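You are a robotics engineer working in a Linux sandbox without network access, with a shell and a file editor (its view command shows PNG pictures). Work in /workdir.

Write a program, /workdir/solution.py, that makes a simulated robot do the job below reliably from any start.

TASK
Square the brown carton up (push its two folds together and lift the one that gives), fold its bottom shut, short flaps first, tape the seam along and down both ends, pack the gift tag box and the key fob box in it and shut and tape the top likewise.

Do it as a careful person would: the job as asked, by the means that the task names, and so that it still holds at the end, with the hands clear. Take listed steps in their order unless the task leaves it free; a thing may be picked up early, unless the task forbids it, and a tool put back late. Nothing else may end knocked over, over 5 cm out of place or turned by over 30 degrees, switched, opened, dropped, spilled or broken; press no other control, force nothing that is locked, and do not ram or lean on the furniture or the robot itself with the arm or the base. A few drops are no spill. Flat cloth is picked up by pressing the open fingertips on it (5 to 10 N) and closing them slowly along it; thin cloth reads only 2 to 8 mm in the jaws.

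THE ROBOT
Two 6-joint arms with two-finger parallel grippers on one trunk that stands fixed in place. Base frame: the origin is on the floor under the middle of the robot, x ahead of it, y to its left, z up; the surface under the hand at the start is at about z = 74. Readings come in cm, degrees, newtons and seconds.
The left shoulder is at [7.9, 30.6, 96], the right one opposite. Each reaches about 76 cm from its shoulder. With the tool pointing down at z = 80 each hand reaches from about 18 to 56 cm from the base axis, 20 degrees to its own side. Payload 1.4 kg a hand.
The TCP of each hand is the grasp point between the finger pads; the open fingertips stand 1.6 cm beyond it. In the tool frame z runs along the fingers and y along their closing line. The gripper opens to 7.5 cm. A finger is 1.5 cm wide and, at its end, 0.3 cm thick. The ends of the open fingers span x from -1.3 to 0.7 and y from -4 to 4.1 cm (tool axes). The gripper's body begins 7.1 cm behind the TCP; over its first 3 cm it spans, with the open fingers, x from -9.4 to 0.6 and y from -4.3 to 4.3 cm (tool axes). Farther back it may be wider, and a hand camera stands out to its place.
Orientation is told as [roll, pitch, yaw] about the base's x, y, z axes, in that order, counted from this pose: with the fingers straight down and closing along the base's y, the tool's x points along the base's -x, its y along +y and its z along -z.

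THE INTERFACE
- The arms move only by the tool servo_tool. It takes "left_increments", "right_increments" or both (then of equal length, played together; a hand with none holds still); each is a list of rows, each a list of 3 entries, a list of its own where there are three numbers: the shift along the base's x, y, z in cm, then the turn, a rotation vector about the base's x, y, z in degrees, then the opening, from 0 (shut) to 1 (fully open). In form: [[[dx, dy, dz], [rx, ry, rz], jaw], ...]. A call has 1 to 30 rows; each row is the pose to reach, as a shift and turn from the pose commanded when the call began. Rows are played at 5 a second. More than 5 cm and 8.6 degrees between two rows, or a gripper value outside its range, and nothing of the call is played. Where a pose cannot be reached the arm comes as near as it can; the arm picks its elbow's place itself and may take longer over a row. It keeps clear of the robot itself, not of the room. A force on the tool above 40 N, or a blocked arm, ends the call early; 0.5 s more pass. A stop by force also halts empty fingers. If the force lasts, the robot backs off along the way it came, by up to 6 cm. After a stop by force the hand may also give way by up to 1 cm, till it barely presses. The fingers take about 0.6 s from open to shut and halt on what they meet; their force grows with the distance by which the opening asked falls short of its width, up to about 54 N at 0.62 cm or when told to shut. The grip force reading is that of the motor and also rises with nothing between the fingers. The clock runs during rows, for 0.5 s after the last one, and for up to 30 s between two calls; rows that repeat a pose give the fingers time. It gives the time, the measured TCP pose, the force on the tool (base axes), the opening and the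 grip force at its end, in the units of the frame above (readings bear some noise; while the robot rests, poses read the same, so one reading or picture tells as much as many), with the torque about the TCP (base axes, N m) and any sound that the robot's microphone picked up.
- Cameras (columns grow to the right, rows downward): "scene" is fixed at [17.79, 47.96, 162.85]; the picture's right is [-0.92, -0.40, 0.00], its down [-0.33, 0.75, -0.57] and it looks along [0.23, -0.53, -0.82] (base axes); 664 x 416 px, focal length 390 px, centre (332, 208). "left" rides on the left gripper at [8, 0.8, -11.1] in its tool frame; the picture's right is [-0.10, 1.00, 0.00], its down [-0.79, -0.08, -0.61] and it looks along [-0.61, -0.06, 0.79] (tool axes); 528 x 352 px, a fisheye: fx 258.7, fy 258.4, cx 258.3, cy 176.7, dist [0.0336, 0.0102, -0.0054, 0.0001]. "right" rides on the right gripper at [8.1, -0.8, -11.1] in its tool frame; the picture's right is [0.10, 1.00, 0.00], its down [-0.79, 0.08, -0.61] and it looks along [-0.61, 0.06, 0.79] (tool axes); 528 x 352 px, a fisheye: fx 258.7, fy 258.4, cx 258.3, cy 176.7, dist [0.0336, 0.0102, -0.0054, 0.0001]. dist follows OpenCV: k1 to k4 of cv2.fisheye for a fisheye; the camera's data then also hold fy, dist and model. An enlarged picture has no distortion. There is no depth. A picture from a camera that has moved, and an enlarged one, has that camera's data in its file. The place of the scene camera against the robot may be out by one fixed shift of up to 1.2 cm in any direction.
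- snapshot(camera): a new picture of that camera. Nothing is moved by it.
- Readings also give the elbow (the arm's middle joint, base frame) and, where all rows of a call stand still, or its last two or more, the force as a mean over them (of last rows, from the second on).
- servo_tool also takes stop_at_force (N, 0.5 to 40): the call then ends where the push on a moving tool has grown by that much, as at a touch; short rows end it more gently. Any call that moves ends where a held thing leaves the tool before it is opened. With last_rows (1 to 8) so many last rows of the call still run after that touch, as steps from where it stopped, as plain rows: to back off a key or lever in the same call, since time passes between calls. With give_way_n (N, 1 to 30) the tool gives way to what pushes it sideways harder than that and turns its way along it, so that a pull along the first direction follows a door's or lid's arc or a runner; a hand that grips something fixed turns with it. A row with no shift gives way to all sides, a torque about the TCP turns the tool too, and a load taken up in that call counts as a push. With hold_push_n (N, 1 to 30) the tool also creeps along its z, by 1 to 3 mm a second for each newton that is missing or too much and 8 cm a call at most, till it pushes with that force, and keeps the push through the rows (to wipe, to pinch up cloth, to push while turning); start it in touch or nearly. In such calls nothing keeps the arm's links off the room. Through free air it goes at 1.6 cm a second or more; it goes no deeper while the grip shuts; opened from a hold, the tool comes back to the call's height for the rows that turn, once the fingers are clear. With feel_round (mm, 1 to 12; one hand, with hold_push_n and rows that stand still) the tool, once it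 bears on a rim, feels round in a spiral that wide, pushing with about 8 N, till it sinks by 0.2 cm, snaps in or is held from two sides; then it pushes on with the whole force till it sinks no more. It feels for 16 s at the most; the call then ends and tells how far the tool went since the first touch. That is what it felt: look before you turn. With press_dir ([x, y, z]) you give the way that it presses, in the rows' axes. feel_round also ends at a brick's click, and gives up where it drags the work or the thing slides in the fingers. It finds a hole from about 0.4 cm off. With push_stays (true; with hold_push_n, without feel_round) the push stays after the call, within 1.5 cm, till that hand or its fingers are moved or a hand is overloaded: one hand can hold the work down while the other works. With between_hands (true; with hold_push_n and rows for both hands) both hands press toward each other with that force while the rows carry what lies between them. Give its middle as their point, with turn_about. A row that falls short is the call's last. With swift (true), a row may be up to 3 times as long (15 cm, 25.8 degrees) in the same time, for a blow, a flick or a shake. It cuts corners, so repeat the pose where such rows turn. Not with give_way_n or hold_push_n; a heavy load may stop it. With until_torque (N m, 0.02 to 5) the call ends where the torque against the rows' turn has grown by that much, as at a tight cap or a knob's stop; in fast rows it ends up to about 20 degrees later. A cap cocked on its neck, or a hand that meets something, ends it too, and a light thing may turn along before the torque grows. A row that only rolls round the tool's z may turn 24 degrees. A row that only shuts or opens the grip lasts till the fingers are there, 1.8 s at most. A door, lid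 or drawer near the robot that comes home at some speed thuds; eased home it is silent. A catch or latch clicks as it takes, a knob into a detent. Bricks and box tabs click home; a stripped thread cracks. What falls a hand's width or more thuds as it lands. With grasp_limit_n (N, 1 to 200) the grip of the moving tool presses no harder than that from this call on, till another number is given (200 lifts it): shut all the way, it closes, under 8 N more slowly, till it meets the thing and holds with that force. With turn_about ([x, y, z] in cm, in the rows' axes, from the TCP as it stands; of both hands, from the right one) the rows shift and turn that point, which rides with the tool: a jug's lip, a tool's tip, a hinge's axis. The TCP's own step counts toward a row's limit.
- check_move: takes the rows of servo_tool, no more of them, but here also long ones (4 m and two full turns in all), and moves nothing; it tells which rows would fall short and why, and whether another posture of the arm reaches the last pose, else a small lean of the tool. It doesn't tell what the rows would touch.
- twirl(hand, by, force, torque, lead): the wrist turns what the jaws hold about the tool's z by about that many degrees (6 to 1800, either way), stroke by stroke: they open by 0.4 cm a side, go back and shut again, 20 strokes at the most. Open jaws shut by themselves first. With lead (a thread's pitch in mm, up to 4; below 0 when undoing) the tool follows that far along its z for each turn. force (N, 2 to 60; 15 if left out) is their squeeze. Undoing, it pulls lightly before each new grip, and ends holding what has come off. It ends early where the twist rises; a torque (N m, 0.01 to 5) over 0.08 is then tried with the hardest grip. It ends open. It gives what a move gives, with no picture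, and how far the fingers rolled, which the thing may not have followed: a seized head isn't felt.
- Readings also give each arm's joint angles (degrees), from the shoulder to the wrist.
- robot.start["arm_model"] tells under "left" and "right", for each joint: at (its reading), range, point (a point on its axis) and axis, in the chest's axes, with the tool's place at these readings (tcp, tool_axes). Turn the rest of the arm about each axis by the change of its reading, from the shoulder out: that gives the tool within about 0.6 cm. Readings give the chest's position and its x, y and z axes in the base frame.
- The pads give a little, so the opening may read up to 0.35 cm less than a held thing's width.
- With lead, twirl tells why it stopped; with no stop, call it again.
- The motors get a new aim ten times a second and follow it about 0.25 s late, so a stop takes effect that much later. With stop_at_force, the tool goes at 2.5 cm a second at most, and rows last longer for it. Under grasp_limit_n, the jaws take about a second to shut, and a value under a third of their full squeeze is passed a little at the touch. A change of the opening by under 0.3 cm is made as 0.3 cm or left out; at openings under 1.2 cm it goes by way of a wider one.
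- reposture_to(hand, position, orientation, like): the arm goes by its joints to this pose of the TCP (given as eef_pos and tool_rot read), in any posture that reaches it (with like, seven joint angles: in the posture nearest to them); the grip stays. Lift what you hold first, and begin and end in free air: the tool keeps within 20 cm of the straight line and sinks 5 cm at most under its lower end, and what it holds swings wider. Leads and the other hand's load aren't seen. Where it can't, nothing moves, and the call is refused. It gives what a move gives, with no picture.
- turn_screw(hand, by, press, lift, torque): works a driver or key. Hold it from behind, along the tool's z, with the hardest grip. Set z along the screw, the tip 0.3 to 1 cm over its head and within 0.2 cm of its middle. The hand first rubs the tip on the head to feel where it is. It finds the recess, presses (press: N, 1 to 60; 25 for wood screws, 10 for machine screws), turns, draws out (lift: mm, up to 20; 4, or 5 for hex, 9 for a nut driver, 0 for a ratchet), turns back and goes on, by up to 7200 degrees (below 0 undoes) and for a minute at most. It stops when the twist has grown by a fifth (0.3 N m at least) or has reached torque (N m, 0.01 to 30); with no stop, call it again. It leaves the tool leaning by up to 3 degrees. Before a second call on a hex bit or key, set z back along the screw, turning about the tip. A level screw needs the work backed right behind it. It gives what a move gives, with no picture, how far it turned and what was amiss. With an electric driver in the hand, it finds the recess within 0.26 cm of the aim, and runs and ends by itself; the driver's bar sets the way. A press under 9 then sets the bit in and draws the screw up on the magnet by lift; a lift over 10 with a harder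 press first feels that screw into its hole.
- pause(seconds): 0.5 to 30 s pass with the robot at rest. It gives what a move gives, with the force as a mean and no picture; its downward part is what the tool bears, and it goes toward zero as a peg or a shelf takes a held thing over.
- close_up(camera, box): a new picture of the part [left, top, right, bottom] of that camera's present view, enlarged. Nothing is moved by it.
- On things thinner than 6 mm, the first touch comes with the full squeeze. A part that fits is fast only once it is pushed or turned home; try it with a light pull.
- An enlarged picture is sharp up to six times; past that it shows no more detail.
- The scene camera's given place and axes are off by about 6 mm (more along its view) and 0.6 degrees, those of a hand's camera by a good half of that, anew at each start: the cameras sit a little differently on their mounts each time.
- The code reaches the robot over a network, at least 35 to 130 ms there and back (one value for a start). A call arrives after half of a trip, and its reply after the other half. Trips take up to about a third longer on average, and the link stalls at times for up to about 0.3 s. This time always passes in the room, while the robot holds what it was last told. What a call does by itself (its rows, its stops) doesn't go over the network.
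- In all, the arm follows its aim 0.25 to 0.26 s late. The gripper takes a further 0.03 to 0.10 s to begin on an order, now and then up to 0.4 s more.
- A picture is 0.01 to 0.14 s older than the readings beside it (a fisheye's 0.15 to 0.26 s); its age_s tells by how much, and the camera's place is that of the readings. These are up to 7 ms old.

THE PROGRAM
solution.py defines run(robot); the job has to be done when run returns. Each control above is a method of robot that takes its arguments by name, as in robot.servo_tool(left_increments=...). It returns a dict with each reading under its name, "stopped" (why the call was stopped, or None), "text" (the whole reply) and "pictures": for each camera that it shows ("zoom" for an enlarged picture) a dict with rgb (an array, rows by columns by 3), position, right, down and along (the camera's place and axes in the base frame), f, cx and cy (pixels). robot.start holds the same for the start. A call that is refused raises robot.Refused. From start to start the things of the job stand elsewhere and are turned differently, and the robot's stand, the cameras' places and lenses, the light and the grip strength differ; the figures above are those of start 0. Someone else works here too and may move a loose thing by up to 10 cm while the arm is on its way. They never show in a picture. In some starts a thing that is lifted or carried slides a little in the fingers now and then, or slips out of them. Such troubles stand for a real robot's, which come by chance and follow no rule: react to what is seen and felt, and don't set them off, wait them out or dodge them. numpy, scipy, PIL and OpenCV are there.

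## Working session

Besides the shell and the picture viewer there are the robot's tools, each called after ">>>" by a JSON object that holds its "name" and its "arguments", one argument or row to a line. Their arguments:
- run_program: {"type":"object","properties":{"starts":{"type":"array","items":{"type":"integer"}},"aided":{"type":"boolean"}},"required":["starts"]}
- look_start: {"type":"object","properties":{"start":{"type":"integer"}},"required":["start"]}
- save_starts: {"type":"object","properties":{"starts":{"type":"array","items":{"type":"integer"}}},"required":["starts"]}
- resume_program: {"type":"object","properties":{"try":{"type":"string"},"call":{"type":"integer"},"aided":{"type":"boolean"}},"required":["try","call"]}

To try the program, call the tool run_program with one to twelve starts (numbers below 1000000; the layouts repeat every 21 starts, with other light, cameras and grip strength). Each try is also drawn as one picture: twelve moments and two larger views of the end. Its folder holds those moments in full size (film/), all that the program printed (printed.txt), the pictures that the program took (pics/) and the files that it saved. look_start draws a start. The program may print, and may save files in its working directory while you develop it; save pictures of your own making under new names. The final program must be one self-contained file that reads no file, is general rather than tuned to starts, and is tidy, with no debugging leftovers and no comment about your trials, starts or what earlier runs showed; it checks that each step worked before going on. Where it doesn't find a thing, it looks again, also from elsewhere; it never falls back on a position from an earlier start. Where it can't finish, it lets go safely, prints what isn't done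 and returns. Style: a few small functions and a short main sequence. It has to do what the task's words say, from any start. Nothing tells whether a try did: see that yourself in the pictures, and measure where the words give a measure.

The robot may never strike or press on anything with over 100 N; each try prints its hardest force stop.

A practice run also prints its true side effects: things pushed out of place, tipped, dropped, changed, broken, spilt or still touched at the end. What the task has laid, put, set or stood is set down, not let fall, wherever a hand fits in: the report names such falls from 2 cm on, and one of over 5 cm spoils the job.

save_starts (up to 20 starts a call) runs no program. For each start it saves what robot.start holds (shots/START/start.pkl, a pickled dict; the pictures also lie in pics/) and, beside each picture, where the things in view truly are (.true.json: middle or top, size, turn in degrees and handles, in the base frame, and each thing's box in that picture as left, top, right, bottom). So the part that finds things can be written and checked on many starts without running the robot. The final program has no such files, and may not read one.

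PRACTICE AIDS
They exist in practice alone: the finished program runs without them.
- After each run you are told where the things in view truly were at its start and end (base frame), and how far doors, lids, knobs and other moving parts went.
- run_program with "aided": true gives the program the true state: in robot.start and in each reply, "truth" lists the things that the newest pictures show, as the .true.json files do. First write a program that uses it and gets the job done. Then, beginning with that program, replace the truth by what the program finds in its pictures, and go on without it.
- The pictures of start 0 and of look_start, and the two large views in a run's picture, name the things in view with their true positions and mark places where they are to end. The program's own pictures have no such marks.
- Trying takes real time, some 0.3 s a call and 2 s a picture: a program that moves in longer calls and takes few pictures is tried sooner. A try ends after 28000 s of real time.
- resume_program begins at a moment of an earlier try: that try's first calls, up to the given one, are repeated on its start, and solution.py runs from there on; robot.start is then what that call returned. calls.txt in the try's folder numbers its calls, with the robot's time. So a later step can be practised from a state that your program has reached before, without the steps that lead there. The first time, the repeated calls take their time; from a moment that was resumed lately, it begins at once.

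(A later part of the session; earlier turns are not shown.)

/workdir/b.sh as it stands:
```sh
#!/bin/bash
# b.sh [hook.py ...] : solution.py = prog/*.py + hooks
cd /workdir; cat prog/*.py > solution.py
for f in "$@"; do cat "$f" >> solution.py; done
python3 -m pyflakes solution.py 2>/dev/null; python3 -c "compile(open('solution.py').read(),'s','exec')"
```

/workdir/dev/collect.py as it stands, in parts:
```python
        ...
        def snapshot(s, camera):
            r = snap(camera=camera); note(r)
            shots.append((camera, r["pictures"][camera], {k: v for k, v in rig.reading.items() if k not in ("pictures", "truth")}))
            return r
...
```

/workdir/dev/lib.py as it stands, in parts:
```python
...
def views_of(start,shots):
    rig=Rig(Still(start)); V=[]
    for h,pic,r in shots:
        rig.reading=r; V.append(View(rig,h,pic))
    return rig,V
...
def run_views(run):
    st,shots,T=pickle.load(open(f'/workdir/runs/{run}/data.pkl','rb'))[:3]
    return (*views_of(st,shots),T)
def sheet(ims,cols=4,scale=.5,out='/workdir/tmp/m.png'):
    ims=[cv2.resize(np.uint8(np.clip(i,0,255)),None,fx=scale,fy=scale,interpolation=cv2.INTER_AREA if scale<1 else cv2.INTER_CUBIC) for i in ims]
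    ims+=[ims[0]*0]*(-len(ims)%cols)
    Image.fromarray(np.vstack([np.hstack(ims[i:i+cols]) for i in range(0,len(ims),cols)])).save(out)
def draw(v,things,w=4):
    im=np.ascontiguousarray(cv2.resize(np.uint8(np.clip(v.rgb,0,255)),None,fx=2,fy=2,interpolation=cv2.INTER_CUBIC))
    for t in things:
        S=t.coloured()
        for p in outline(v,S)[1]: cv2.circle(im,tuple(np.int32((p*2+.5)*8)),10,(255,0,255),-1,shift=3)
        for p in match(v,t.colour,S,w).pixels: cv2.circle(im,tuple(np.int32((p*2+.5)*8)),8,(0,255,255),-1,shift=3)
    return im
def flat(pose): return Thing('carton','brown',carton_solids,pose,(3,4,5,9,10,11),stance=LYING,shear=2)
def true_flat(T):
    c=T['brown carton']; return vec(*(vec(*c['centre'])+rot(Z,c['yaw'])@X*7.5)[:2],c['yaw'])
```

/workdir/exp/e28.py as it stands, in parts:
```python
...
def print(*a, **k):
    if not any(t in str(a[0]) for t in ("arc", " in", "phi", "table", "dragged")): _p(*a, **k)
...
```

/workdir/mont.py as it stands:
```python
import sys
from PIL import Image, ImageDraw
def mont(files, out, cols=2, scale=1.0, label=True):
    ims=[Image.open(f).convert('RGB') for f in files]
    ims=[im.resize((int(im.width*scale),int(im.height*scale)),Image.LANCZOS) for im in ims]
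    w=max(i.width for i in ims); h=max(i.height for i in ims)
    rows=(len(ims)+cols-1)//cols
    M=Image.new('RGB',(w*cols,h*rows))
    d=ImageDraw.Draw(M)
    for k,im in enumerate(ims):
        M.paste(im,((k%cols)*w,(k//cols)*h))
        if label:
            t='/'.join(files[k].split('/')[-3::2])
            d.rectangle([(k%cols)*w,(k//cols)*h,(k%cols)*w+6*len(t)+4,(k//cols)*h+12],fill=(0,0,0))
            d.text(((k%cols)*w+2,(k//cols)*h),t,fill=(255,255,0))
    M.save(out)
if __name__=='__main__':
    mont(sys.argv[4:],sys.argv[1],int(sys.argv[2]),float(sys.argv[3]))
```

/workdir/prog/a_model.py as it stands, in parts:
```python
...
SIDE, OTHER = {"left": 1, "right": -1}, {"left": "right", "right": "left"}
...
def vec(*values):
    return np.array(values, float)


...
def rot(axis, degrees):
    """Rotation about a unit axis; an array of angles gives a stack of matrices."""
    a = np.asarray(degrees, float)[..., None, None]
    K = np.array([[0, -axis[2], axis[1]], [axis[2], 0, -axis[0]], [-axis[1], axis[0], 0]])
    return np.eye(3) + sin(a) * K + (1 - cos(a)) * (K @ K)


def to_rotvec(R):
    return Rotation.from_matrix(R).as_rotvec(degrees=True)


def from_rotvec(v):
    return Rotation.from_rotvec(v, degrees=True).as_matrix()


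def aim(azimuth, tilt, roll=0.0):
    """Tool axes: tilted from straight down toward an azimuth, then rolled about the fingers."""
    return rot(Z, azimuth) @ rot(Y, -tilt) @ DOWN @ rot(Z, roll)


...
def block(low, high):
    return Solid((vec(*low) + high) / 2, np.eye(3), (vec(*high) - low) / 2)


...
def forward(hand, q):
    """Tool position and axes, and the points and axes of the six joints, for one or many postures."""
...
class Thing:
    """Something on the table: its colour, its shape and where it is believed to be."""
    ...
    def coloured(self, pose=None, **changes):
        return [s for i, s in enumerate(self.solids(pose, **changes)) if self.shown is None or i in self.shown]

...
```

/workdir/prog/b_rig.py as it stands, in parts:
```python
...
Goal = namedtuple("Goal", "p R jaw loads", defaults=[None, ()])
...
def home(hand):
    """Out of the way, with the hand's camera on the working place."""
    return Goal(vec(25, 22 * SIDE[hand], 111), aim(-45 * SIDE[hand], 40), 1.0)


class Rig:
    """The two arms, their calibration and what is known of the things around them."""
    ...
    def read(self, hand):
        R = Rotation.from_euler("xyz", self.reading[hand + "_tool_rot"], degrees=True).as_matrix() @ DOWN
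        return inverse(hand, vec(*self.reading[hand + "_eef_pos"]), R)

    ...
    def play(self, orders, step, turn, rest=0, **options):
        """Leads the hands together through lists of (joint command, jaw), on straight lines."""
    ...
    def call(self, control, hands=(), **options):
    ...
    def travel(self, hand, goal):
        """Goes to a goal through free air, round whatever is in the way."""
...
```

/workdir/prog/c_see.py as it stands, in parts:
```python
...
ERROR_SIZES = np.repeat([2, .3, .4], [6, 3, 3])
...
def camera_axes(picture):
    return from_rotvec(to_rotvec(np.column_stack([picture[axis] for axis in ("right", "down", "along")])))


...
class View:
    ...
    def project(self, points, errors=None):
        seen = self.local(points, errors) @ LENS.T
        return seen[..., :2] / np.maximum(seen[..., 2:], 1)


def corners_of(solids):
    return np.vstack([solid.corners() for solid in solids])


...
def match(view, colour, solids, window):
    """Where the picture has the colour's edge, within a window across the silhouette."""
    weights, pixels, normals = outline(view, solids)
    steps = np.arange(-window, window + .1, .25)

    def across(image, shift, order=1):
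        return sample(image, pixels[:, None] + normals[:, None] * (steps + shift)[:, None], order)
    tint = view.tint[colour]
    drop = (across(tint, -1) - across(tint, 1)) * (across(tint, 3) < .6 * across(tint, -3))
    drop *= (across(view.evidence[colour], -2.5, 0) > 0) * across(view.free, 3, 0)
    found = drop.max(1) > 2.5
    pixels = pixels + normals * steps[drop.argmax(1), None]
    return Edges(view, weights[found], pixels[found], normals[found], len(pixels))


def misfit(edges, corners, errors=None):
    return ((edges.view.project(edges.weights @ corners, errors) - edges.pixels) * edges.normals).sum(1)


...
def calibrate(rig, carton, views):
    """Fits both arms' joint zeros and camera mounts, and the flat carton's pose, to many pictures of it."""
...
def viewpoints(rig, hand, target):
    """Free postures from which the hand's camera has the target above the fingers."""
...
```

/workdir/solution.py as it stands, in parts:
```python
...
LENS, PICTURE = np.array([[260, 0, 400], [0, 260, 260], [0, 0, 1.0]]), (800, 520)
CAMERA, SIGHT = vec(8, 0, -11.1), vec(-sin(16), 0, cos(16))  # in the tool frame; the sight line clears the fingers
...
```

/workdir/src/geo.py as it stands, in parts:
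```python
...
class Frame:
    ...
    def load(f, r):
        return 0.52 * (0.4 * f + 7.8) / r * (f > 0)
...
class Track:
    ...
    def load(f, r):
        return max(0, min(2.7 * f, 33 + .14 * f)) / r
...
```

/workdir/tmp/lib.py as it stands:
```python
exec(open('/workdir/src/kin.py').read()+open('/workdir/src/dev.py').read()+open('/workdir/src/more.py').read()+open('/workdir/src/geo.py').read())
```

```bash
cd /workdir && cat > tmp/v4.py <<'E'
exec(open('/workdir/dev/lib.py').read())
def grav(h,q):
    p,R,P,A=forward(h,q)
    ms=[(1,1.47,(P[1]+P[2])/2),(2,1.0,(P[2]+P[3])/2),(3,0.47,P[3]),(4,0.4,P[4]),(5,0.8,P[5]+R@vec(.8,0,6))]
    return np.array([sum(np.cross(c-P[j],-Z*m*9.8)@A[j] for k,m,c in ms if k>=j)/100 for j in range(6)])
ims=[]
for run in ('085_start8','085_start10','085_start20'):
    rig,V,T=run_views(run)
    c=flat(true_flat(T)); calibrate(rig,c,V[4:]); c.pose=true_flat(T); S=c.coloured(); C=corners_of(S)
    for h in SIDE:
        W=[v for v in V[2:] if v.hand==h]
        for w in (16,8,4,3):
            E=[match(v,'brown',S,w) for v in W]
            f=lambda x: np.concatenate([misfit(e,C,x)*.4 for e in E]+[x/ERROR_SIZES])
            r=least_squares(f,rig.errors[h],loss='soft_l1',f_scale=w/10); rig.errors[h]=x=r.x
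        print(run,h,x,np.percentile(abs(r.fun[:-12])/.4,[50,90]))
        for v in W:
            for w in (6,3,3):
                e=match(v,'brown',S,w)
                if len(e.pixels)<20: break
                g=lambda d: np.r_[misfit(e,C,x+np.r_[d,np.zeros(6)])*.4,d/.5]
                r=least_squares(g,np.zeros(6),loss='soft_l1',f_scale=.3); rig.errors[h]=x+np.r_[r.x,np.zeros(6)]
            else:
                print('   q',v.q.round(0),'g',grav(h,v.q)[1:].round(1),'d',r.x,len(e.pixels),e.sought,np.percentile(abs(r.fun[:-6])/.4,[50,90]))
                if run=='085_start10': ims.append(draw(v,[c]))
            rig.errors[h]=x
sheet(ims[1:7],2,.6)
E
time python3 tmp/v4.py
```

```text
085_start8 left [-0.26  1.14 -2.13  1.9  -0.93  1.07 -0.37  0.16  0.1  -0.42  0.24 -0.01] [0.7  2.61]
   q [-12. -30. 101.  74.  20.  27.] g [ 0.8  5.2  0.7 -0.1  0. ] d [ 0.11  0.06 -0.12 -0.33 -0.15 -0.05] 55 58 [0.51 1.49]
   q [-55.  45.  64.  35. -15. -50.] g [12.3  6.1  0.8  0.1  0. ] d [-0.12 -0.05  0.27 -0.15 -0.27 -0.47] 157 166 [0.28 0.79]
   q [-39.  51.  53.  43.  22.  60.] g [12.9  6.1  0.7 -0.1 -0. ] d [-0.57  0.82 -0.78 -0.28 -0.68 -0.31] 98 104 [0.27 1.01]
   q [-51.  22.  88.  31.  -4.  25.] g [ 9.4  6.1  0.8  0.  -0. ] d [ 0.24  1.39 -1.14 -0.23  0.05 -0.02] 69 73 [0.51 1.09]
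   q [-36.  58.  40.  49.  23.   2.] g [13.4  6.   0.6 -0.2  0. ] d [-0.68 -0.01 -0.09 -0.15 -1.03 -0.67] 102 103 [0.28 0.53]
   q [-40.  25.  84.  35.  13. -14.] g [ 9.8  6.1  0.7 -0.1  0. ] d [-0.09  0.31 -0.14 -0.26 -0.3  -0.17] 95 103 [0.34 2.9 ]
   q [-26.  32.  78.  32.  12. -15.] g [10.8  6.1  0.8 -0.1  0. ] d [-1.07 -0.16  0.06 -0.03 -1.01 -0.83] 139 151 [0.26 1.35]
   q [-24.  29.  87.  41.   2. -25.] g [10.   5.7  0.5 -0.   0. ] d [-0.61 -0.06 -0.11  0.02  0.14 -0.26] 98 108 [0.24 0.59]
085_start8 right [ 0.97 -4.26  1.21  3.04 -0.38  0.73  0.41  0.83  2.16  2.05  1.41 -0.02] [0.97 2.97]
   q [ 12. -30. 101.  74. -20. -26.] g [ 0.8  5.2  0.7  0.1 -0. ] d [ 0.09  0.08  0.07  0.02  0.08 -0.31] 54 67 [0.24 0.5 ]
   q [-13.  45.  61.  72.   9. 107.] g [11.7  5.4  0.1 -0.  -0. ] d [ 0.2   0.01 -0.08  0.    0.43 -0.29] 97 99 [0.25 1.  ]
   q [  -4.   50.   55.   76.    6. -109.] g [12.1  5.4 -0.  -0.1 -0. ] d [-0.13  0.13 -0.07 -0.04 -0.04 -0.05] 110 117 [0.58 2.96]
   q [ -2.  -4. 132.  17.  17.  53.] g [ 5.   5.6  0.7 -0.1 -0. ] d [ 0.01 -0.26 -0.87  1.93 -0.07 -0.97] 114 129 [0.44 1.18]
   q [-16.  54.  46.  72.  -4.  -0.] g [12.6  5.5  0.1  0.  -0. ] d [-2.74  0.22 -0.08  0.19 -3.25 -3.  ] 136 158 [1.04 2.17]
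   q [-38.  14. 109.  40. -36. -92.] g [7.6 5.4 0.4 0.2 0. ] d [ 0.16  1.61 -0.45 -0.06 -2.04  0.16] 85 85 [0.25 1.4 ]
   q [-51.  13. 108.  42. -35. -90.] g [7.5 5.5 0.4 0.2 0. ] d [-1.35  2.05 -0.06 -0.52 -2.51 -0.83] 111 129 [0.51 1.29]
085_start10 left [ 0.96  0.99 -0.96  3.68 -0.5   2.35  0.49 -0.03  1.23 -0.47 -0.25  0.04] [1.22 2.83]
   q [-12. -30. 101.  75.  20.  26.] g [ 0.8  5.2  0.7 -0.1  0. ] d [-0.07  1.54 -0.11 -0.85  0.14 -0.24] 85 85 [0.51 0.99]
   q [-49.  45.  51.  64. -13. -61.] g [12.   5.8  0.4  0.   0. ] d [-0.51 -0.02 -0.16  0.15 -0.87  0.29] 132 133 [0.51 1.25]
   q [-13.  42.  54.  74.  38. 103.] g [11.5  5.6  0.2 -0.2 -0. ] d [-0.21  0.25 -0.19 -0.32  0.03 -0.54] 131 146 [0.5  1.44]
   q [-52.  21. 103.  19. -13.  12.] g [ 8.9  5.8  0.7  0.1 -0. ] d [-0.06  0.69 -2.13  2.48 -0.21  0.3 ] 126 129 [0.37 2.1 ]
   q [-33.  56.  29.  76.  16.  10.] g [12.8  5.5  0.4 -0.1  0. ] d [ 0.23  0.47  1.47  1.56 -0.19 -0.32] 92 96 [0.16 0.54]
   q [-28.  28.  91.  32.  27.  70.] g [10.   5.8  0.6 -0.1 -0. ] d [-0.86  0.02 -0.41  0.26 -1.19 -1.56] 133 138 [0.49 1.77]
   q [-14.  29.  83.  47.  12.  59.] g [10.1  5.8  0.5 -0.  -0. ] d [-1.84  0.56 -1.06  0.09 -0.95 -2.75] 94 101 [0.7  2.03]
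   q [-3. 19. 96. 62.  9. 42.] g [ 8.2  5.3  0.  -0.   0. ] d [-1.63 -0.21 -0.88 -0.27  0.2  -2.04] 38 38 [0.87 1.68]
085_start10 right [-0.24  1.28 -1.46  2.22  0.16  2.81 -1.05 -0.68  0.16 -0.28 -0.11  0.07] [0.95 3.04]
   q [ 12. -30. 100.  75. -20. -26.] g [0.8 5.2 0.7 0.1 0. ] d [ 0.02  0.34  0.39 -0.47  0.08 -0.24] 78 79 [0.26 0.75]
   q [50. 44. 63. 77. 39. 97.] g [11.4  5.3 -0.1 -0.2 -0. ] d [-0.04  0.65 -0.01 -0.69  0.55 -0.01] 105 107 [0.22 0.29]
   q [  32.   51.   52.   78.    6. -103.] g [12.2  5.3 -0.  -0.1 -0. ] d [-0.59  0.03 -0.06 -0.19  0.39 -1.  ] 74 76 [0.22 0.49]
   q [ 38.  -2. 129.  21.  23.  61.] g [ 5.3  5.6  0.7 -0.1 -0. ] d [ 0.06  1.74 -0.21 -1.23  0.78  0.12] 107 109 [0.28 1.77]
   q [20. 51. 51. 70. -4.  5.] g [12.3  5.5  0.1  0.  -0. ] d [ 0.3  -0.18  0.1  -0.01  0.43  0.04] 154 156 [0.25 0.76]
   q [ -15.    4.  106.   58.  -37. -101.] g [6.2 5.6 0.3 0.2 0. ] d [ 0.14  0.27  0.11 -0.56 -0.11  0.01] 109 110 [0.26 2.85]
   q [-39.  21.  84.  60. -19. -81.] g [8.9 5.7 0.3 0.1 0. ] d [ 1.62 -0.   -0.03 -0.6  -0.13  1.7 ] 79 82 [0.76 2.12]
085_start20 left [-1.08  0.46  0.71 -3.39 -0.56 -3.27  0.12 -0.59 -1.42 -0.6  -0.62  0.01] [0.76 2.76]
   q [-11. -30. 101.  74.  21.  27.] g [ 0.8  5.2  0.7 -0.1 -0. ] d [-0.02 -0.16 -0.04 -0.04  0.17 -0.05] 89 89 [0.26 1.01]
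   q [-50.  47.  47.  66. -13. -62.] g [12.2  5.7  0.4  0.1  0. ] d [ 0.15 -0.2   0.26  0.17  0.56 -1.07] 131 135 [0.51 1.27]
   q [-14.  42.  53.  74.  37. 102.] g [11.5  5.6  0.3 -0.2 -0. ] d [-0.12 -0.1   0.49 -0.07 -0.2   0.07] 117 122 [0.76 2.47]
   q [-53.  22. 102.  20. -14.  12.] g [ 9.1  5.8  0.7  0.1 -0. ] d [ 0.66  0.23  0.04 -0.64  0.98  0.17] 93 94 [0.29 1.22]
   q [-35.  57.  32.  74.  15.  37.] g [12.9  5.5  0.4 -0.1  0. ] d [ 0.07 -0.1  -0.1  -0.24  0.08 -0.49] 101 103 [0.27 1.03]
   q [-29.  29.  91.  32.  27.  69.] g [10.   5.8  0.6 -0.1 -0. ] d [-0.14 -0.17  0.01  0.09 -0.25 -0.27] 124 126 [0.27 0.72]
   q [-10.  33.  87.  27.  21.  59.] g [10.7  5.9  0.7 -0.1 -0. ] d [-0.74  0.19  0.28 -0.34 -0.61 -0.54] 126 131 [0.28 1.88]
   q [-4. 25. 92. 41. 10. 54.] g [ 9.5  5.7  0.5 -0.  -0. ] d [ 0.18 -0.04  0.09  0.19  0.03  0.  ] 69 74 [0.24 0.58]
085_start20 right [ 0.29  0.38 -1.48  3.15  0.26 -1.74 -0.44 -1.12  0.47 -0.41 -0.02  0.02] [0.9  2.97]
   q [ 12. -30. 101.  74. -20. -26.] g [0.8 5.2 0.7 0.1 0. ] d [-0.    0.53  0.07 -0.47  0.05 -0.06] 83 83 [0.27 0.54]
   q [50. 42. 66. 76. 39. 96.] g [11.1  5.3 -0.1 -0.2 -0. ] d [-0.19  2.14 -1.87 -0.15  0.75 -0.11] 120 123 [0.27 1.07]
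   q [  32.   50.   55.   77.    6. -103.] g [12.1  5.3 -0.  -0.1 -0. ] d [-0.66 -0.03 -0.08 -0.02 -0.   -1.58] 103 104 [0.26 0.8 ]
   q [ 37.  -4. 131.  20.  23.  61.] g [ 5.1  5.6  0.7 -0.1 -0. ] d [-0.08  1.4  -0.8  -0.24  0.09 -0.97] 129 130 [0.24 1.43]
   q [19. 50. 53. 69. -4.  5.] g [12.2  5.5  0.1  0.  -0. ] d [ 0.39  0.05 -0.3   0.03  0.35 -0.08] 164 166 [0.34 0.73]
   q [ -16.    4.  106.   59.  -38. -103.] g [6.3 5.6 0.3 0.2 0. ] d [-0.03  0.18  0.01 -0.12 -0.09  0.38] 97 98 [0.26 1.24]
   q [-39.  21.  84.  60. -19. -81.] g [8.8 5.7 0.3 0.1 0. ] d [ 1.19 -0.08  0.05 -0.   -0.23  0.84] 65 67 [0.72 2.67]
real	0m25.774s
user	0m30.332s
sys	0m0.565s
```

View /workdir/tmp/m.png

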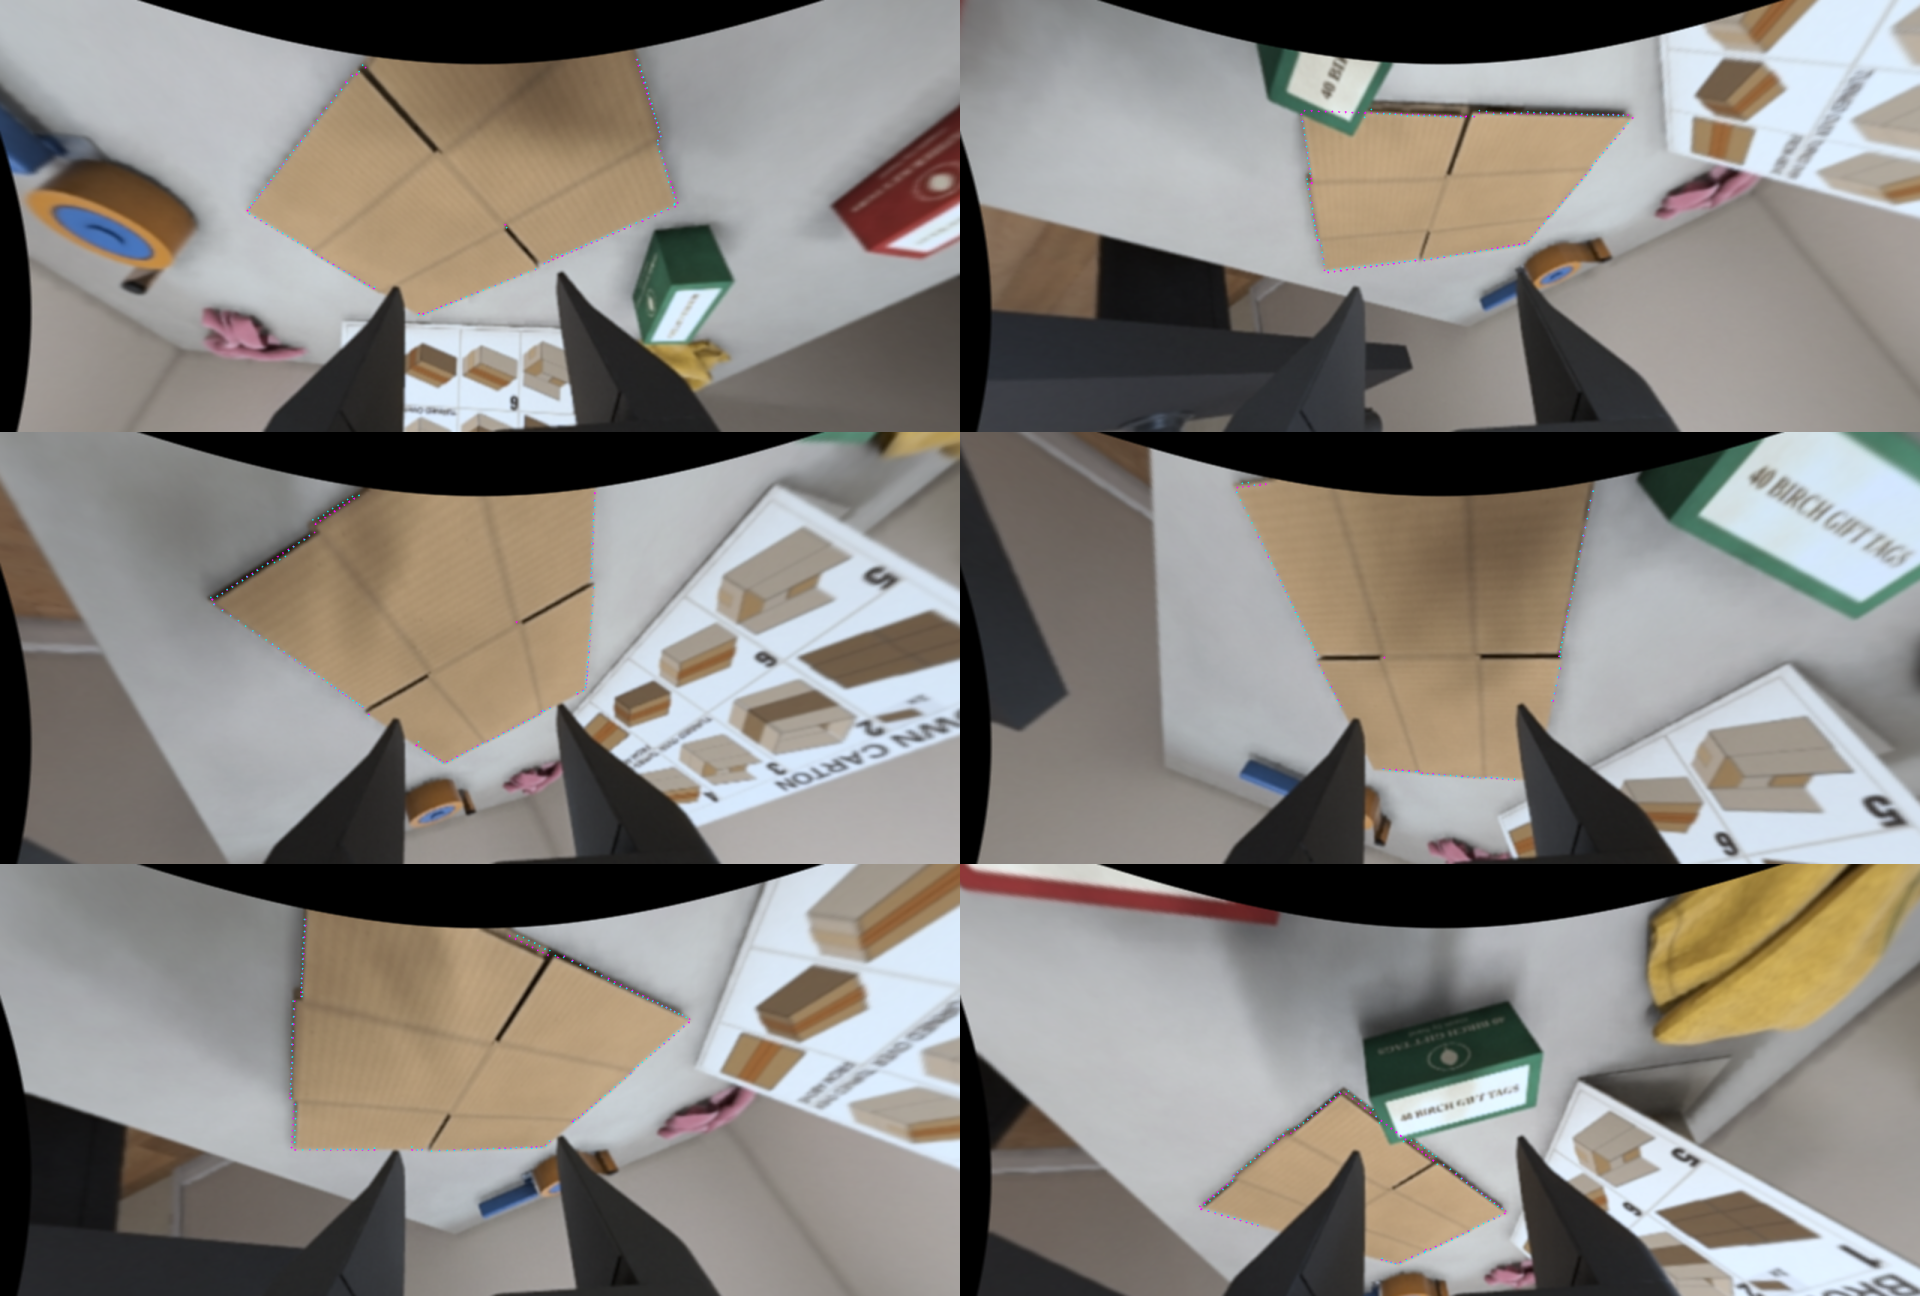

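```bash
cd /workdir && python3 - <<'E'
s=open('/workdir/prog/c_see.py').read()
s=s.replace('''    drop = (across(tint, -1) - across(tint, 1)) * (across(tint, 3) < .6 * across(tint, -3))
    drop *= (across(view.evidence[colour], -2.5, 0) > 0) * across(view.free, 3, 0)
    found = drop.max(1) > 2.5
    pixels = pixels + normals * steps[drop.argmax(1), None]
''','''    drop = across(tint, -1.5) - across(tint, 1.5)
    likely = drop * (across(tint, 3) < .6 * across(tint, -3)) * (across(view.evidence[colour], -3, 0) > 0)
    likely *= across(view.free, 3, 0) * (np.abs(steps) <= window)
    peak = likely.max(1, keepdims=True)
    crest = np.maximum(drop - .6 * peak, 1e-9) * (np.abs(steps - steps[likely.argmax(1), None]) < 3)
    pixels, found = pixels + normals * (crest @ steps / crest.sum(1))[:, None], peak[:, 0] > 4
''').replace("steps = np.arange(-window, window + .1, .25)","steps = np.arange(-window - 3, window + 3.1, .5)")
open('/workdir/prog/c_see.py','w').write(s)
E
cat > tmp/v5.py <<'E'
exec(open('/workdir/dev/lib.py').read())
def grav(h,q):
    p,R,P,A=forward(h,q)
    ms=[(1,1.47,(P[1]+P[2])/2),(2,1.0,(P[2]+P[3])/2),(3,0.47,P[3]),(4,0.4,P[4]),(5,0.8,P[5]+R@vec(.8,0,6))]
    return np.array([sum(np.cross(c-P[j],-Z*m*9.8)@A[j] for k,m,c in ms if k>=j)/100 for j in range(6)])
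D=[]
for run in ('085_start8','085_start10','085_start20'):
    st,shots,T=pickle.load(open(f'/workdir/runs/{run}/data.pkl','rb'))
    rig,V=views_of(st,shots)
    err=[]
    for v,(h,pic,r) in zip(V,shots):
        p,R,_,_=forward(h,v.q); err.append((np.linalg.norm(p+R@rig.mounts[h][0]-pic['position']),np.linalg.norm(to_rotvec(R@rig.mounts[h][1]@camera_axes(pic).T)),np.abs(v.q-np.delete(r[h+'_joint angles'],2)).max(),pic['age_s']))
    print(np.max(err,0), np.array(shots[5][2]['left_joint angles']),V[5].q, [shots[i][1]['f'] for i in (0,1,2,3)])
    c=flat(true_flat(T)); calibrate(rig,c,V[4:]); c.pose=true_flat(T); S=c.coloured(); C=corners_of(S)
    for h in SIDE:
        W=[v for v in V if v.hand==h]
        for a,b in zip(W,W[1:]): b.dir=np.sign(b.q-a.q); b.g=grav(h,b.q)
        W=W[1:]; x=rig.errors[h].copy(); E=[]
        for v in W:
            for w in (20,12,6,3,3):
                e=match(v,'brown',S,w)
                if len(e.pixels)<20: break
                g=lambda d: np.r_[misfit(e,C,x+np.r_[d,np.zeros(6)])*.4,d/1]
                r=least_squares(g,np.zeros(6),loss='soft_l1',f_scale=.3); rig.errors[h]=x+np.r_[r.x,np.zeros(6)]
            else: E.append((v.q,v.g,v.dir,e.weights@C,e.pixels,e.normals,np.percentile(abs(r.fun[:-6])/.4,[50,90])))
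            rig.errors[h]=x
        print(run,h,'floor',np.mean([e[-1] for e in E],0))
        D.append((run,h,rig.mounts[h],x,E))
pickle.dump(D,open('/workdir/tmp/edges.pkl','wb'))
E
time python3 tmp/v5.py
cat > tmp/v6.py <<'E'
exec(open('/workdir/dev/lib.py').read())
D=pickle.load(open('/workdir/tmp/edges.pkl','rb'))
def res(h,mount,E,x):
    out=[]
    for q,g,d,P,px,n,_ in E:
        p,R,_,_=forward(h,q+x[:6]+g*x[12:18]+d*x[18:24]+np.tanh(g/.1)*x[24:30])
        L=(P-p-R@(mount[0]+x[6:9]))@(R@from_rotvec(x[9:12])@mount[1]); u=L[:,:2]/L[:,2:]
        th=np.arctan(np.linalg.norm(u,axis=1,keepdims=True))
        out.append((((u*260*(1+x[30]+x[31]*th**2)+vec(400,260))-px)*n).sum(1)+x[32])
    return np.concatenate(out)
z=1e-5
M={'offs':{}, 'sag':{13:.2,14:.2,15:2,16:2,17:2},'dir':{i:.5 for i in range(18,24)},'gsign':{27:.5,28:.5},'lens':{30:.02,31:.02},'edge':{32:1}}
M['all']={k:v for m in M.values() for k,v in m.items()}
for name,m in M.items():
    print(name)
    for run,h,mount,x0,E in D:
        idx=list(range(12))+list(m); sig=np.r_[ERROR_SIZES,list(m.values())]
        def full(y):
            x=np.zeros(33); x[idx]=y; return x
        r=least_squares(lambda y:np.r_[res(h,mount,E,full(y))*.4,y/sig],np.r_[x0,np.zeros(len(m))],loss='soft_l1',f_scale=.3,x_scale=sig,max_nfev=15)
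        print('  ',np.percentile(abs(r.fun[:-len(idx)])/.4,[50,90]),r.x[:9].round(1),r.x[12:].round(3))
E
time python3 tmp/v6.py
```

```text
[  0.13   0.19 120.57   0.26] [ 38.7  50.8   0.   53.3  42.8  68.3 -59.6] [-38.75  50.78  53.27  42.84  21.66  59.58] [258.7, 258.7, 258.7, 258.7]
085_start8 left floor [0.36 1.43]
085_start8 right floor [0.26 0.96]
[  0.15   0.15 205.94   0.24] [  13.4   42.     0.    53.5   73.9   52.3 -103. ] [-13.39  42.01  53.55  73.9   37.67 102.94] [258.7, 258.7, 258.7, 258.7]
085_start10 left floor [0.28 1.03]
085_start10 right floor [0.28 1.06]
[  0.15   0.25 203.54   0.22] [  14.3   42.     0.    53.3   73.5   52.6 -101.8] [-14.35  41.97  53.26  73.54  37.36 101.74] [258.7, 258.7, 258.7, 258.7]
085_start20 left floor [0.31 0.97]
085_start20 right floor [0.3 0.8]
offs
   [0.9  3.46] [ 0.2  1.6 -3.2  2.5 -0.7  2.  -0.7  0.1  0.1] []
   [1.66 4.38] [ 0.4 -3.3  1.4  2.2 -0.9  0.5  0.3  0.2  1.4] []
   [1.36 6.87] [ 1.   1.1 -1.   3.7 -0.5  2.1  0.4 -0.   1.2] []
   [0.92 4.84] [-0.2  1.4 -1.5  2.2  0.2  2.8 -1.  -0.7  0.1] []
   [0.84 2.55] [-1.1  0.5  0.6 -3.3 -0.6 -3.2  0.2 -0.6 -1.4] []
   [0.94 4.05] [ 0.3  0.4 -1.6  3.2  0.3 -1.7 -0.4 -1.   0.5] []
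sag
   [0.79 3.15] [ 0.2 -1.1 -3.8  2.5 -0.7  1.9 -0.8  0.1  0.9] [ 0.09  0.35 -0.15  1.01  4.53]
   [0.7  2.71] [ 0.7  2.  -6.9  2.2 -0.6  0.4 -0.1  0.2 -0.5] [-0.12  1.07 -0.62 -6.   23.87]
   [1.   5.48] [ 0.4  2.1  1.   4.6 -1.4  2.1  0.9 -0.5  1. ] [ 0.18 -1.22  4.82 -2.39 -0.01]
   [0.62 3.52] [-0.6  3.4 -3.8  2.9 -0.   2.3 -0.4 -0.3  0.1] [-0.09  0.12  0.31 -0.19  0.38]
   [0.5  2.08] [-0.7 -3.   0.1 -3.5  0.  -3.2  0.1 -0.3 -0.4] [ 0.07  0.58 -0.99  3.5  -4.86]
   [0.61 3.1 ] [-0.2  2.1 -4.6  3.2 -0.1 -2.3 -0.3 -0.6  0.4] [-0.09  0.43 -0.13 -0.96 29.27]
dir
   [0.61 2.42] [ 0.   2.1 -2.4  0.8 -0.8  1.3 -1.  -0.  -0.4] [-0.37  0.6   0.66 -0.08 -0.13 -0.5 ]
   [1.02 2.98] [-0.1  1.  -1.9  3.  -1.6 -0.2  0.  -0.1 -0.1] [-0.46 -0.51  0.06  0.18 -0.36 -0.06]
   [0.98 4.69] [ 0.7  3.8 -4.6  5.1 -0.4  2.2  0.4 -0.1  0.2] [-0.41  0.25  0.62 -0.16 -0.03 -0.34]
   [0.56 2.18] [-1.   2.3 -5.3  5.3 -0.3  2.2 -0.2 -0.3  1.2] [-0.36  1.12  2.45  1.28 -0.39  0.05]
   [0.62 2.9 ] [-1.1 -0.3  2.6 -4.6 -0.5 -3.5 -0.1 -0.3 -1.5] [ 0.17 -0.17 -0.19  0.29  0.11  0.01]
   [0.44 1.9 ] [-0.4  2.3 -5.5  5.7 -0.2 -2.8 -0.1 -0.4  0.9] [-0.26  1.46  3.04  1.7  -0.31 -0.16]
gsign
   [0.85 3.21] [-0.   1.9 -2.   0.6 -1.   1.7 -1.  -0.  -0.5] [ 0.03 -0.47]
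   [1.12 4.52] [ 0.2 -1.6  0.5  1.8 -1.1  0.  -0.1  0.4  0.4] [ 0.38 -0.57]
   [1.43 6.91] [ 0.6  1.9 -1.3  4.3 -0.8  1.9  0.3  0.   0.7] [-1.   -0.51]
   [0.95 4.02] [-0.7  1.4 -1.6  2.1 -0.1  2.2 -1.1 -0.4  0.2] [ 0.43 -0.15]
   [0.79 2.65] [-1.   0.1  0.7 -2.9 -0.5 -3.2  0.3 -0.6 -1.1] [-0.13  0.23]
   [0.92 3.11] [-0.4  0.6 -2.3  3.5 -0.2 -2.7 -0.2 -0.5  0.7] [ 0.69 -0.01]
lens
   [0.74 3.19] [ 0.1  1.5 -3.1  2.6 -0.8  1.3 -0.9 -0.1  0.8] [ 0.   -0.04]
   [1.44 3.92] [ 0.4 -3.1  2.   1.4 -1.   0.4  0.1  0.1  1.9] [ 0.01 -0.09]
   [1.33 6.65] [ 1.   1.2 -0.8  3.5 -0.5  2.2 -0.  -0.1  1.7] [-0.   -0.06]
   [0.75 4.59] [-0.2  0.7 -1.2  2.2  0.1  2.9 -1.1 -0.6  1. ] [-0.02 -0.  ]
   [0.84 2.47] [-1.1  0.5  0.6 -3.3 -0.6 -3.2  0.2 -0.6 -1.4] [-0.01  0.01]
   [1.   4.24] [ 0.2  0.2 -1.4  3.2  0.3 -1.7 -0.2 -1.   0.5] [ 0.01 -0.01]
edge
   [0.78 2.55] [ 0.1  0.9 -2.4  2.4 -1.1  1.7  0.1  0.3 -0.5] [2.17]
   [1.03 4.06] [-0.  -2.4  1.4  1.7 -1.4  0.1  1.1  0.2  0. ] [4.5]
   [1.44 5.37] [ 1.   1.3 -1.6  4.2 -0.5  2.   0.8  0.2  0.7] [2.29]
   [1.1  3.27] [-0.4  1.3 -1.   1.6  0.1  2.9 -0.5 -0.6 -0.4] [2.81]
   [0.79 2.63] [-1.1  0.6  0.6 -3.3 -0.6 -3.2  0.1 -0.6 -1.4] [-0.22]
   [0.85 3.07] [ 0.1  0.1 -1.1  2.9  0.2 -1.9  0.1 -1.   0.2] [2.55]
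all
   [0.42 2.01] [ 0.1  0.4 -1.7  1.2 -1.   1.2 -0.6 -0.1  0.4] [ 0.05  0.01  0.35  0.74  0.17 -0.21  0.47  0.56 -0.04 -0.02 -0.04  0.03  0.03 -0.01 -0.04  1.59]
   [0.51 1.75] [-0.2  0.6 -2.2  2.5 -1.6 -0.5 -0.  -0.2 -0.1] [ 0.09  0.03  1.29 -5.66  3.61 -0.36 -0.62 -0.09  0.05 -0.18 -0.02  0.01  0.72 -0.01 -0.04  1.04]
   [0.56 2.77] [ 0.2  1.6  2.4  8.4 -1.6  1.9  0.6 -0.9  0.9] [ 0.34 -1.86  9.52 -3.79  0.01  0.01 -0.13  0.18  0.79 -0.09  0.44 -4.14  0.17 -0.01 -0.07  3.02]
   [0.34 1.4 ] [-0.2  2.6 -0.4  2.1  0.1  2.7 -0.4 -0.3 -0. ] [-0.07 -0.24 -0.45  2.09  0.2   0.19  0.01  0.18  0.04 -0.22  0.4  -0.09 -1.15 -0.01 -0.01  1.97]
   [0.42 1.87] [-0.9 -1.6  2.8 -4.  -0.1 -3.5 -0.1 -0.1 -1. ] [ 0.02  0.13 -1.94  1.24 -0.21  0.07 -0.06 -0.07 -0.05  0.21 -0.02 -0.02  0.18 -0.01  0.01  0.18]
   [0.3  1.25] [-0.5  2.4 -2.1  3.1 -0.2 -2.7  0.  -0.4  0.1] [-0.06 -0.13 -0.08 -3.1   3.05 -0.4   0.49  1.06  0.68 -0.38 -0.06  0.14  0.24  0.01 -0.02  1.55]
real	0m21.328s
user	0m24.799s
sys	0m0.473s

real	0m12.226s
user	0m23.220s
sys	0m0.088s
```

```bash
cd /workdir && cat > dev/collect2.py <<'E'

import pickle, time
def run(robot):
    rig = Rig(robot); shots = []; T = {}
    def note(r):
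        T.update({t["name"]: t for t in r.get("truth") or []})
    note(robot.start)
    def shot(h):
        rig.call("pause", seconds=.5)
        r = robot.snapshot(camera=h); note(r)
        shots.append((h, r["pictures"][h], {"order": rig.order[h].copy(), **{k: v for k, v in rig.reading.items() if k not in ("pictures", "truth")}}))
    rig.things = [Thing("zone", None, lambda: [block((30, -70, 0), (70, 35, 8))], (0, 0, 0))]
    for h in SIDE: rig.travel(h, home(h))
    shot("right")
    c = T["brown carton"]; m = vec(*c["centre"]) + rot(Z, c["yaw"]) @ X * 7.5
    h = "right"
    R = aim(25, 8); rig.travel(h, Goal(m - R @ (SIGHT * 36 + CAMERA), R, 1)); q = rig.order[h].copy()
    for j in range(6):
        for s in (1, -1):
            rig.play({h: [(q + np.eye(6)[j] * s * 6, 1), (q, 1)]}, 1.5, 3); shot(h)
    robot.close_up(camera=h, box=[170, 0, 360, 120])
    o = viewpoints(rig, h, m); taken = [q]
    for _ in range(24):
        q, g = max(o, key=lambda option: np.linalg.norm(option[0] - taken, axis=1).min()); taken.append(q)
        rig.travel(h, g); shot(h)
    pickle.dump((robot.start, shots, T), open("data.pkl", "wb"))
E
./b.sh dev/collect2.py
```

```text
(no output)
```

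>>> {"name": "run_program", "arguments": {
  "starts": [12,19],
  "aided": true
}}

```text
start 12: the program ran to its end; ended at 138 s after 115 calls; force stops 0; side effects: none; picture: runs/086_start12/film.png
truly, at the start (base frame, cm): brown carton middle [47.9, -15.3, 74.2], turned -79.0 degrees; gift tag box middle [63.3, -0.5, 77.7], turned 82.0 degrees; brown carton inside top [43.6, -16.1, 81.8], turned -79.0 degrees; key fob box middle [51.3, 10.9, 77.0], turned -20.0 degrees; brown carton front bottom flap middle [39.2, -17.0, 74.2], turned to 0.0 degrees (shut 90.0, open 0.0); brown carton left bottom flap middle [38.9, -13.4, 74.8], turned to 0.0 degrees (shut 90.0, open 0.0); brown carton back bottom flap middle [42.0, -31.7, 75.1], turned to 0.0 degrees (shut 90.0, open 0.0); brown carton left wall middle [47.3, -11.8, 74.8], turned to 2.0 degrees (shut 90.0, open 0.0); brown carton back wall middle [50.7, -30.0, 75.1], turned to 178.0 degrees (shut 90.0, open 0.0); brown carton left top flap middle [55.6, -10.3, 74.8], turned to 0.0 degrees (shut 90.0, open 0.0); brown carton front top flap middle [56.7, -13.6, 74.2], turned to 0.0 degrees (shut 90.0, open 0.0); brown carton back top flap middle [59.5, -28.4, 75.1], turned to 0.0 degrees (shut 90.0, open 0.0)
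truly, at the end (base frame, cm): brown carton middle [47.9, -15.3, 74.2], turned -79.0 degrees; gift tag box middle [63.3, -0.5, 77.7], turned 82.0 degrees; brown carton inside top [43.6, -16.1, 81.8], turned -79.0 degrees; key fob box middle [51.3, 10.9, 77.0], turned -20.0 degrees; brown carton back bottom flap middle [42.0, -31.7, 75.1], turned to 0.0 degrees (shut 90.0, open 0.0); brown carton back wall middle [50.7, -30.0, 75.1], turned to 178.0 degrees (shut 90.0, open 0.0); brown carton front bottom flap middle [39.2, -17.0, 74.2], turned to 0.0 degrees (shut 90.0, open 0.0); brown carton back top flap middle [59.5, -28.4, 75.1], turned to 0.0 degrees (shut 90.0, open 0.0); brown carton left bottom flap middle [38.9, -13.4, 74.8], turned to 0.0 degrees (shut 90.0, open 0.0); brown carton left wall middle [47.3, -11.8, 74.8], turned to 2.0 degrees (shut 90.0, open 0.0); brown carton front top flap middle [56.7, -13.6, 74.2], turned to 0.0 degrees (shut 90.0, open 0.0); brown carton left top flap middle [55.6, -10.3, 74.8], turned to 0.0 degrees (shut 90.0, open 0.0); blue tape gun middle [51.2, -56.3, 76.9], turned 8.0 degrees
truly, parts that move: brown carton front bottom flap turns from 90 (shut) to 0 (open) degrees: 0 at the start, 0 to 0 on the way, 0 at the end; brown carton left bottom flap turns from 90 (shut) to 0 (open) degrees: 0 at the start, 0 to 0 on the way, 0 at the end; brown carton back bottom flap turns from 90 (shut) to 0 (open) degrees: 0 at the start, 0 to 0 on the way, 0 at the end; brown carton left wall turns from 90 (shut) to 0 (open) degrees: 2 at the start, 2 to 2 on the way, 2 at the end; brown carton back wall turns from 90 (shut) to 0 (open) degrees: 178 at the start, 178 to 178 on the way, 178 at the end; brown carton left top flap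 turns from 90 (shut) to 0 (open) degrees: 0 at the start, 0 to 0 on the way, 0 at the end; brown carton front top flap turns from 90 (shut) to 0 (open) degrees: 0 at the start, 0 to 0 on the way, 0 at the end; brown carton back top flap turns from 90 (shut) to 0 (open) degrees: 0 at the start, 0 to 0 on the way, 0 at the end

start 19: the program ran to its end; ended at 138 s after 114 calls; force stops 0; side effects: none; picture: runs/086_start19/film.png
truly, at the start (base frame, cm): brown carton middle [46.3, -16.8, 74.2], turned -88.0 degrees; gift tag box middle [57.0, 0.8, 77.7], turned -85.0 degrees; brown carton inside top [41.9, -17.0, 81.8], turned -88.0 degrees; key fob box middle [49.4, 13.2, 77.0], turned 4.0 degrees; brown carton back bottom flap middle [38.0, -32.1, 75.1], turned to 0.0 degrees (shut 90.0, open 0.0); brown carton front bottom flap middle [37.5, -17.1, 74.2], turned to 0.0 degrees (shut 90.0, open 0.0); brown carton left bottom flap middle [37.7, -13.6, 74.8], turned to 0.0 degrees (shut 90.0, open 0.0); brown carton back wall middle [46.9, -31.8, 75.1], turned to 178.0 degrees (shut 90.0, open 0.0); brown carton left wall middle [46.2, -13.3, 74.8], turned to 2.0 degrees (shut 90.0, open 0.0); brown carton back top flap middle [55.7, -31.5, 75.1], turned to 0.0 degrees (shut 90.0, open 0.0); brown carton front top flap middle [55.2, -16.5, 74.2], turned to 0.0 degrees (shut 90.0, open 0.0); brown carton left top flap middle [54.7, -13.0, 74.8], turned to 0.0 degrees (shut 90.0, open 0.0)
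truly, at the end (base frame, cm): brown carton middle [46.3, -16.8, 74.2], turned -88.0 degrees; gift tag box middle [57.0, 0.8, 77.7], turned -85.0 degrees; brown carton inside top [41.9, -17.0, 81.8], turned -88.0 degrees; key fob box middle [49.4, 13.2, 77.0], turned 4.0 degrees; brown carton back wall middle [46.9, -31.8, 75.1], turned to 178.0 degrees (shut 90.0, open 0.0); brown carton back bottom flap middle [38.0, -32.1, 75.1], turned to 0.0 degrees (shut 90.0, open 0.0); brown carton front bottom flap middle [37.5, -17.1, 74.2], turned to 0.0 degrees (shut 90.0, open 0.0); brown carton left wall middle [46.2, -13.3, 74.8], turned to 2.0 degrees (shut 90.0, open 0.0); brown carton back top flap middle [55.7, -31.5, 75.1], turned to 0.0 degrees (shut 90.0, open 0.0); brown carton left bottom flap middle [37.7, -13.6, 74.8], turned to 0.0 degrees (shut 90.0, open 0.0); brown carton front top flap middle [55.2, -16.5, 74.2], turned to 0.0 degrees (shut 90.0, open 0.0); brown carton left top flap middle [54.7, -13.0, 74.8], turned to 0.0 degrees (shut 90.0, open 0.0); blue tape gun middle [58.2, -60.1, 76.9], turned 19.0 degrees
truly, parts that move: brown carton back bottom flap turns from 90 (shut) to 0 (open) degrees: 0 at the start, 0 to 0 on the way, 0 at the end; brown carton front bottom flap turns from 90 (shut) to 0 (open) degrees: 0 at the start, 0 to 0 on the way, 0 at the end; brown carton left bottom flap turns from 90 (shut) to 0 (open) degrees: 0 at the start, 0 to 0 on the way, 0 at the end; brown carton back wall turns from 90 (shut) to 0 (open) degrees: 178 at the start, 178 to 178 on the way, 178 at the end; brown carton left wall turns from 90 (shut) to 0 (open) degrees: 2 at the start, 2 to 2 on the way, 2 at the end; brown carton back top flap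 turns from 90 (shut) to 0 (open) degrees: 0 at the start, 0 to 0 on the way, 0 at the end; brown carton front top flap turns from 90 (shut) to 0 (open) degrees: 0 at the start, 0 to 0 on the way, 0 at the end; brown carton left top flap turns from 90 (shut) to 0 (open) degrees: 0 at the start, 0 to 0 on the way, 0 at the end
```

```bash
cd /workdir && cat > tmp/v7.py <<'E'
exec(open('/workdir/dev/lib.py').read())
for run in ('086_start12','086_start19'):
    st,shots,T=pickle.load(open(f'/workdir/runs/{run}/data.pkl','rb'))
    rig,V=views_of(st,shots[:13]); h='right'
    for j in range(6):
        a,b=V[1+2*j],V[2+2*j]
        ga,gb=[np.uint8(np.clip(v.rgb.mean(2),0,255)) for v in (a,b)]
        pa=cv2.goodFeaturesToTrack(ga,200,.02,6,mask=cv2.erode(a.free,np.ones((25,25))))
        pb,ok,_=cv2.calcOpticalFlowPyrLK(ga,gb,pa,None); pa,pb=pa[ok[:,0]>0,0],pb[ok[:,0]>0,0]
        p,R,_,_=forward(h,a.q); o=p+R@rig.mounts[h][0]; d=np.c_[pa,np.ones(len(pa))]@np.linalg.inv(LENS).T@(R@rig.mounts[h][1]).T
        t=(75-o[2])/d[:,2]; P=o+d*t[:,None]; k=(t>0)&(P[:,0]>30)&(P[:,0]<72); P,pb=P[k],pb[k]
        def f(x):
            e=np.zeros(12); e[j]=x[0]; return (b.project(P,e)-pb).ravel()
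        r=least_squares(f,[0.],loss='soft_l1',f_scale=.2)
        ea,eb=[shots[i][2]['order']-V[i].q for i in (1+2*j,2+2*j)]
        print(run,j,'extra true(b-a)',r.x.round(2),'res',np.median(abs(r.fun)).round(2),len(P),'ord-read a',ea,'b',eb)
E
python3 tmp/v7.py; python3 mont.py tmp/m.png 2 1 runs/086_start1?/pics/*zoom*.png
```

```text
086_start12 0 extra true(b-a) [-0.28] res 0.21 22 ord-read a [-0.05  0.17  0.14 -0.27  0.21 -0.05] b [ 0.13  0.08 -0.09  0.05  0.22  0.03]
086_start12 1 extra true(b-a) [-0.04] res 0.61 25 ord-read a [-0.01 -0.75  1.04 -0.58 -0.06  0.2 ] b [ 0.27  0.58 -0.29 -0.02  0.12  0.25]
086_start12 2 extra true(b-a) [0.03] res 0.56 24 ord-read a [ 0.11  0.05  0.13 -0.31  0.09  0.21] b [-0.2   0.3  -0.5   0.2  -0.01 -0.1 ]
086_start12 3 extra true(b-a) [0.1] res 0.78 22 ord-read a [-0.14  0.26 -0.74  0.48 -0.03 -0.24] b [-0.11  0.02 -0.03  0.02 -0.03 -0.21]
086_start12 4 extra true(b-a) [-0.01] res 0.52 26 ord-read a [-0.07 -0.34  0.14  0.   -0.05  0.04] b [ 0.07 -0.01 -0.31 -0.05  0.21  0.08]
086_start12 5 extra true(b-a) [0.01] res 0.17 22 ord-read a [ 0.07 -0.06  0.05 -0.04  0.18 -0.12] b [-0.01  0.1  -0.4   0.17  0.08  0.1 ]
086_start19 0 extra true(b-a) [-0.29] res 0.48 28 ord-read a [-0.08 -0.17  0.16 -0.18 -0.07 -0.07] b [ 0.12  0.09 -0.05 -0.04  0.    0.02]
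086_start19 1 extra true(b-a) [0.02] res 0.49 27 ord-read a [-0.16 -0.4   0.16 -0.07 -0.02 -0.15] b [-0.03  0.01  0.54 -0.35  0.03 -0.24]
086_start19 2 extra true(b-a) [-0.13] res 0.27 22 ord-read a [-0.02 -0.09 -0.13 -0.03  0.11 -0.1 ] b [-0.15 -0.02  0.19 -0.1  -0.2  -0.05]
086_start19 3 extra true(b-a) [-0.05] res 0.3 29 ord-read a [-0.   -0.07  0.03 -0.12  0.16  0.  ] b [-0.1   0.01 -0.2   0.5   0.03  0.18]
086_start19 4 extra true(b-a) [-0.04] res 0.26 30 ord-read a [ 0.13 -0.03 -0.   -0.11  0.11  0.33] b [ 0.14  0.03 -0.14  0.2   0.37  0.13]
086_start19 5 extra true(b-a) [-0.05] res 0.61 32 ord-read a [ 0.16  0.06 -0.15  0.06  0.1   0.06] b [ 0.06  0.01 -0.15  0.    0.1   0.27]
```

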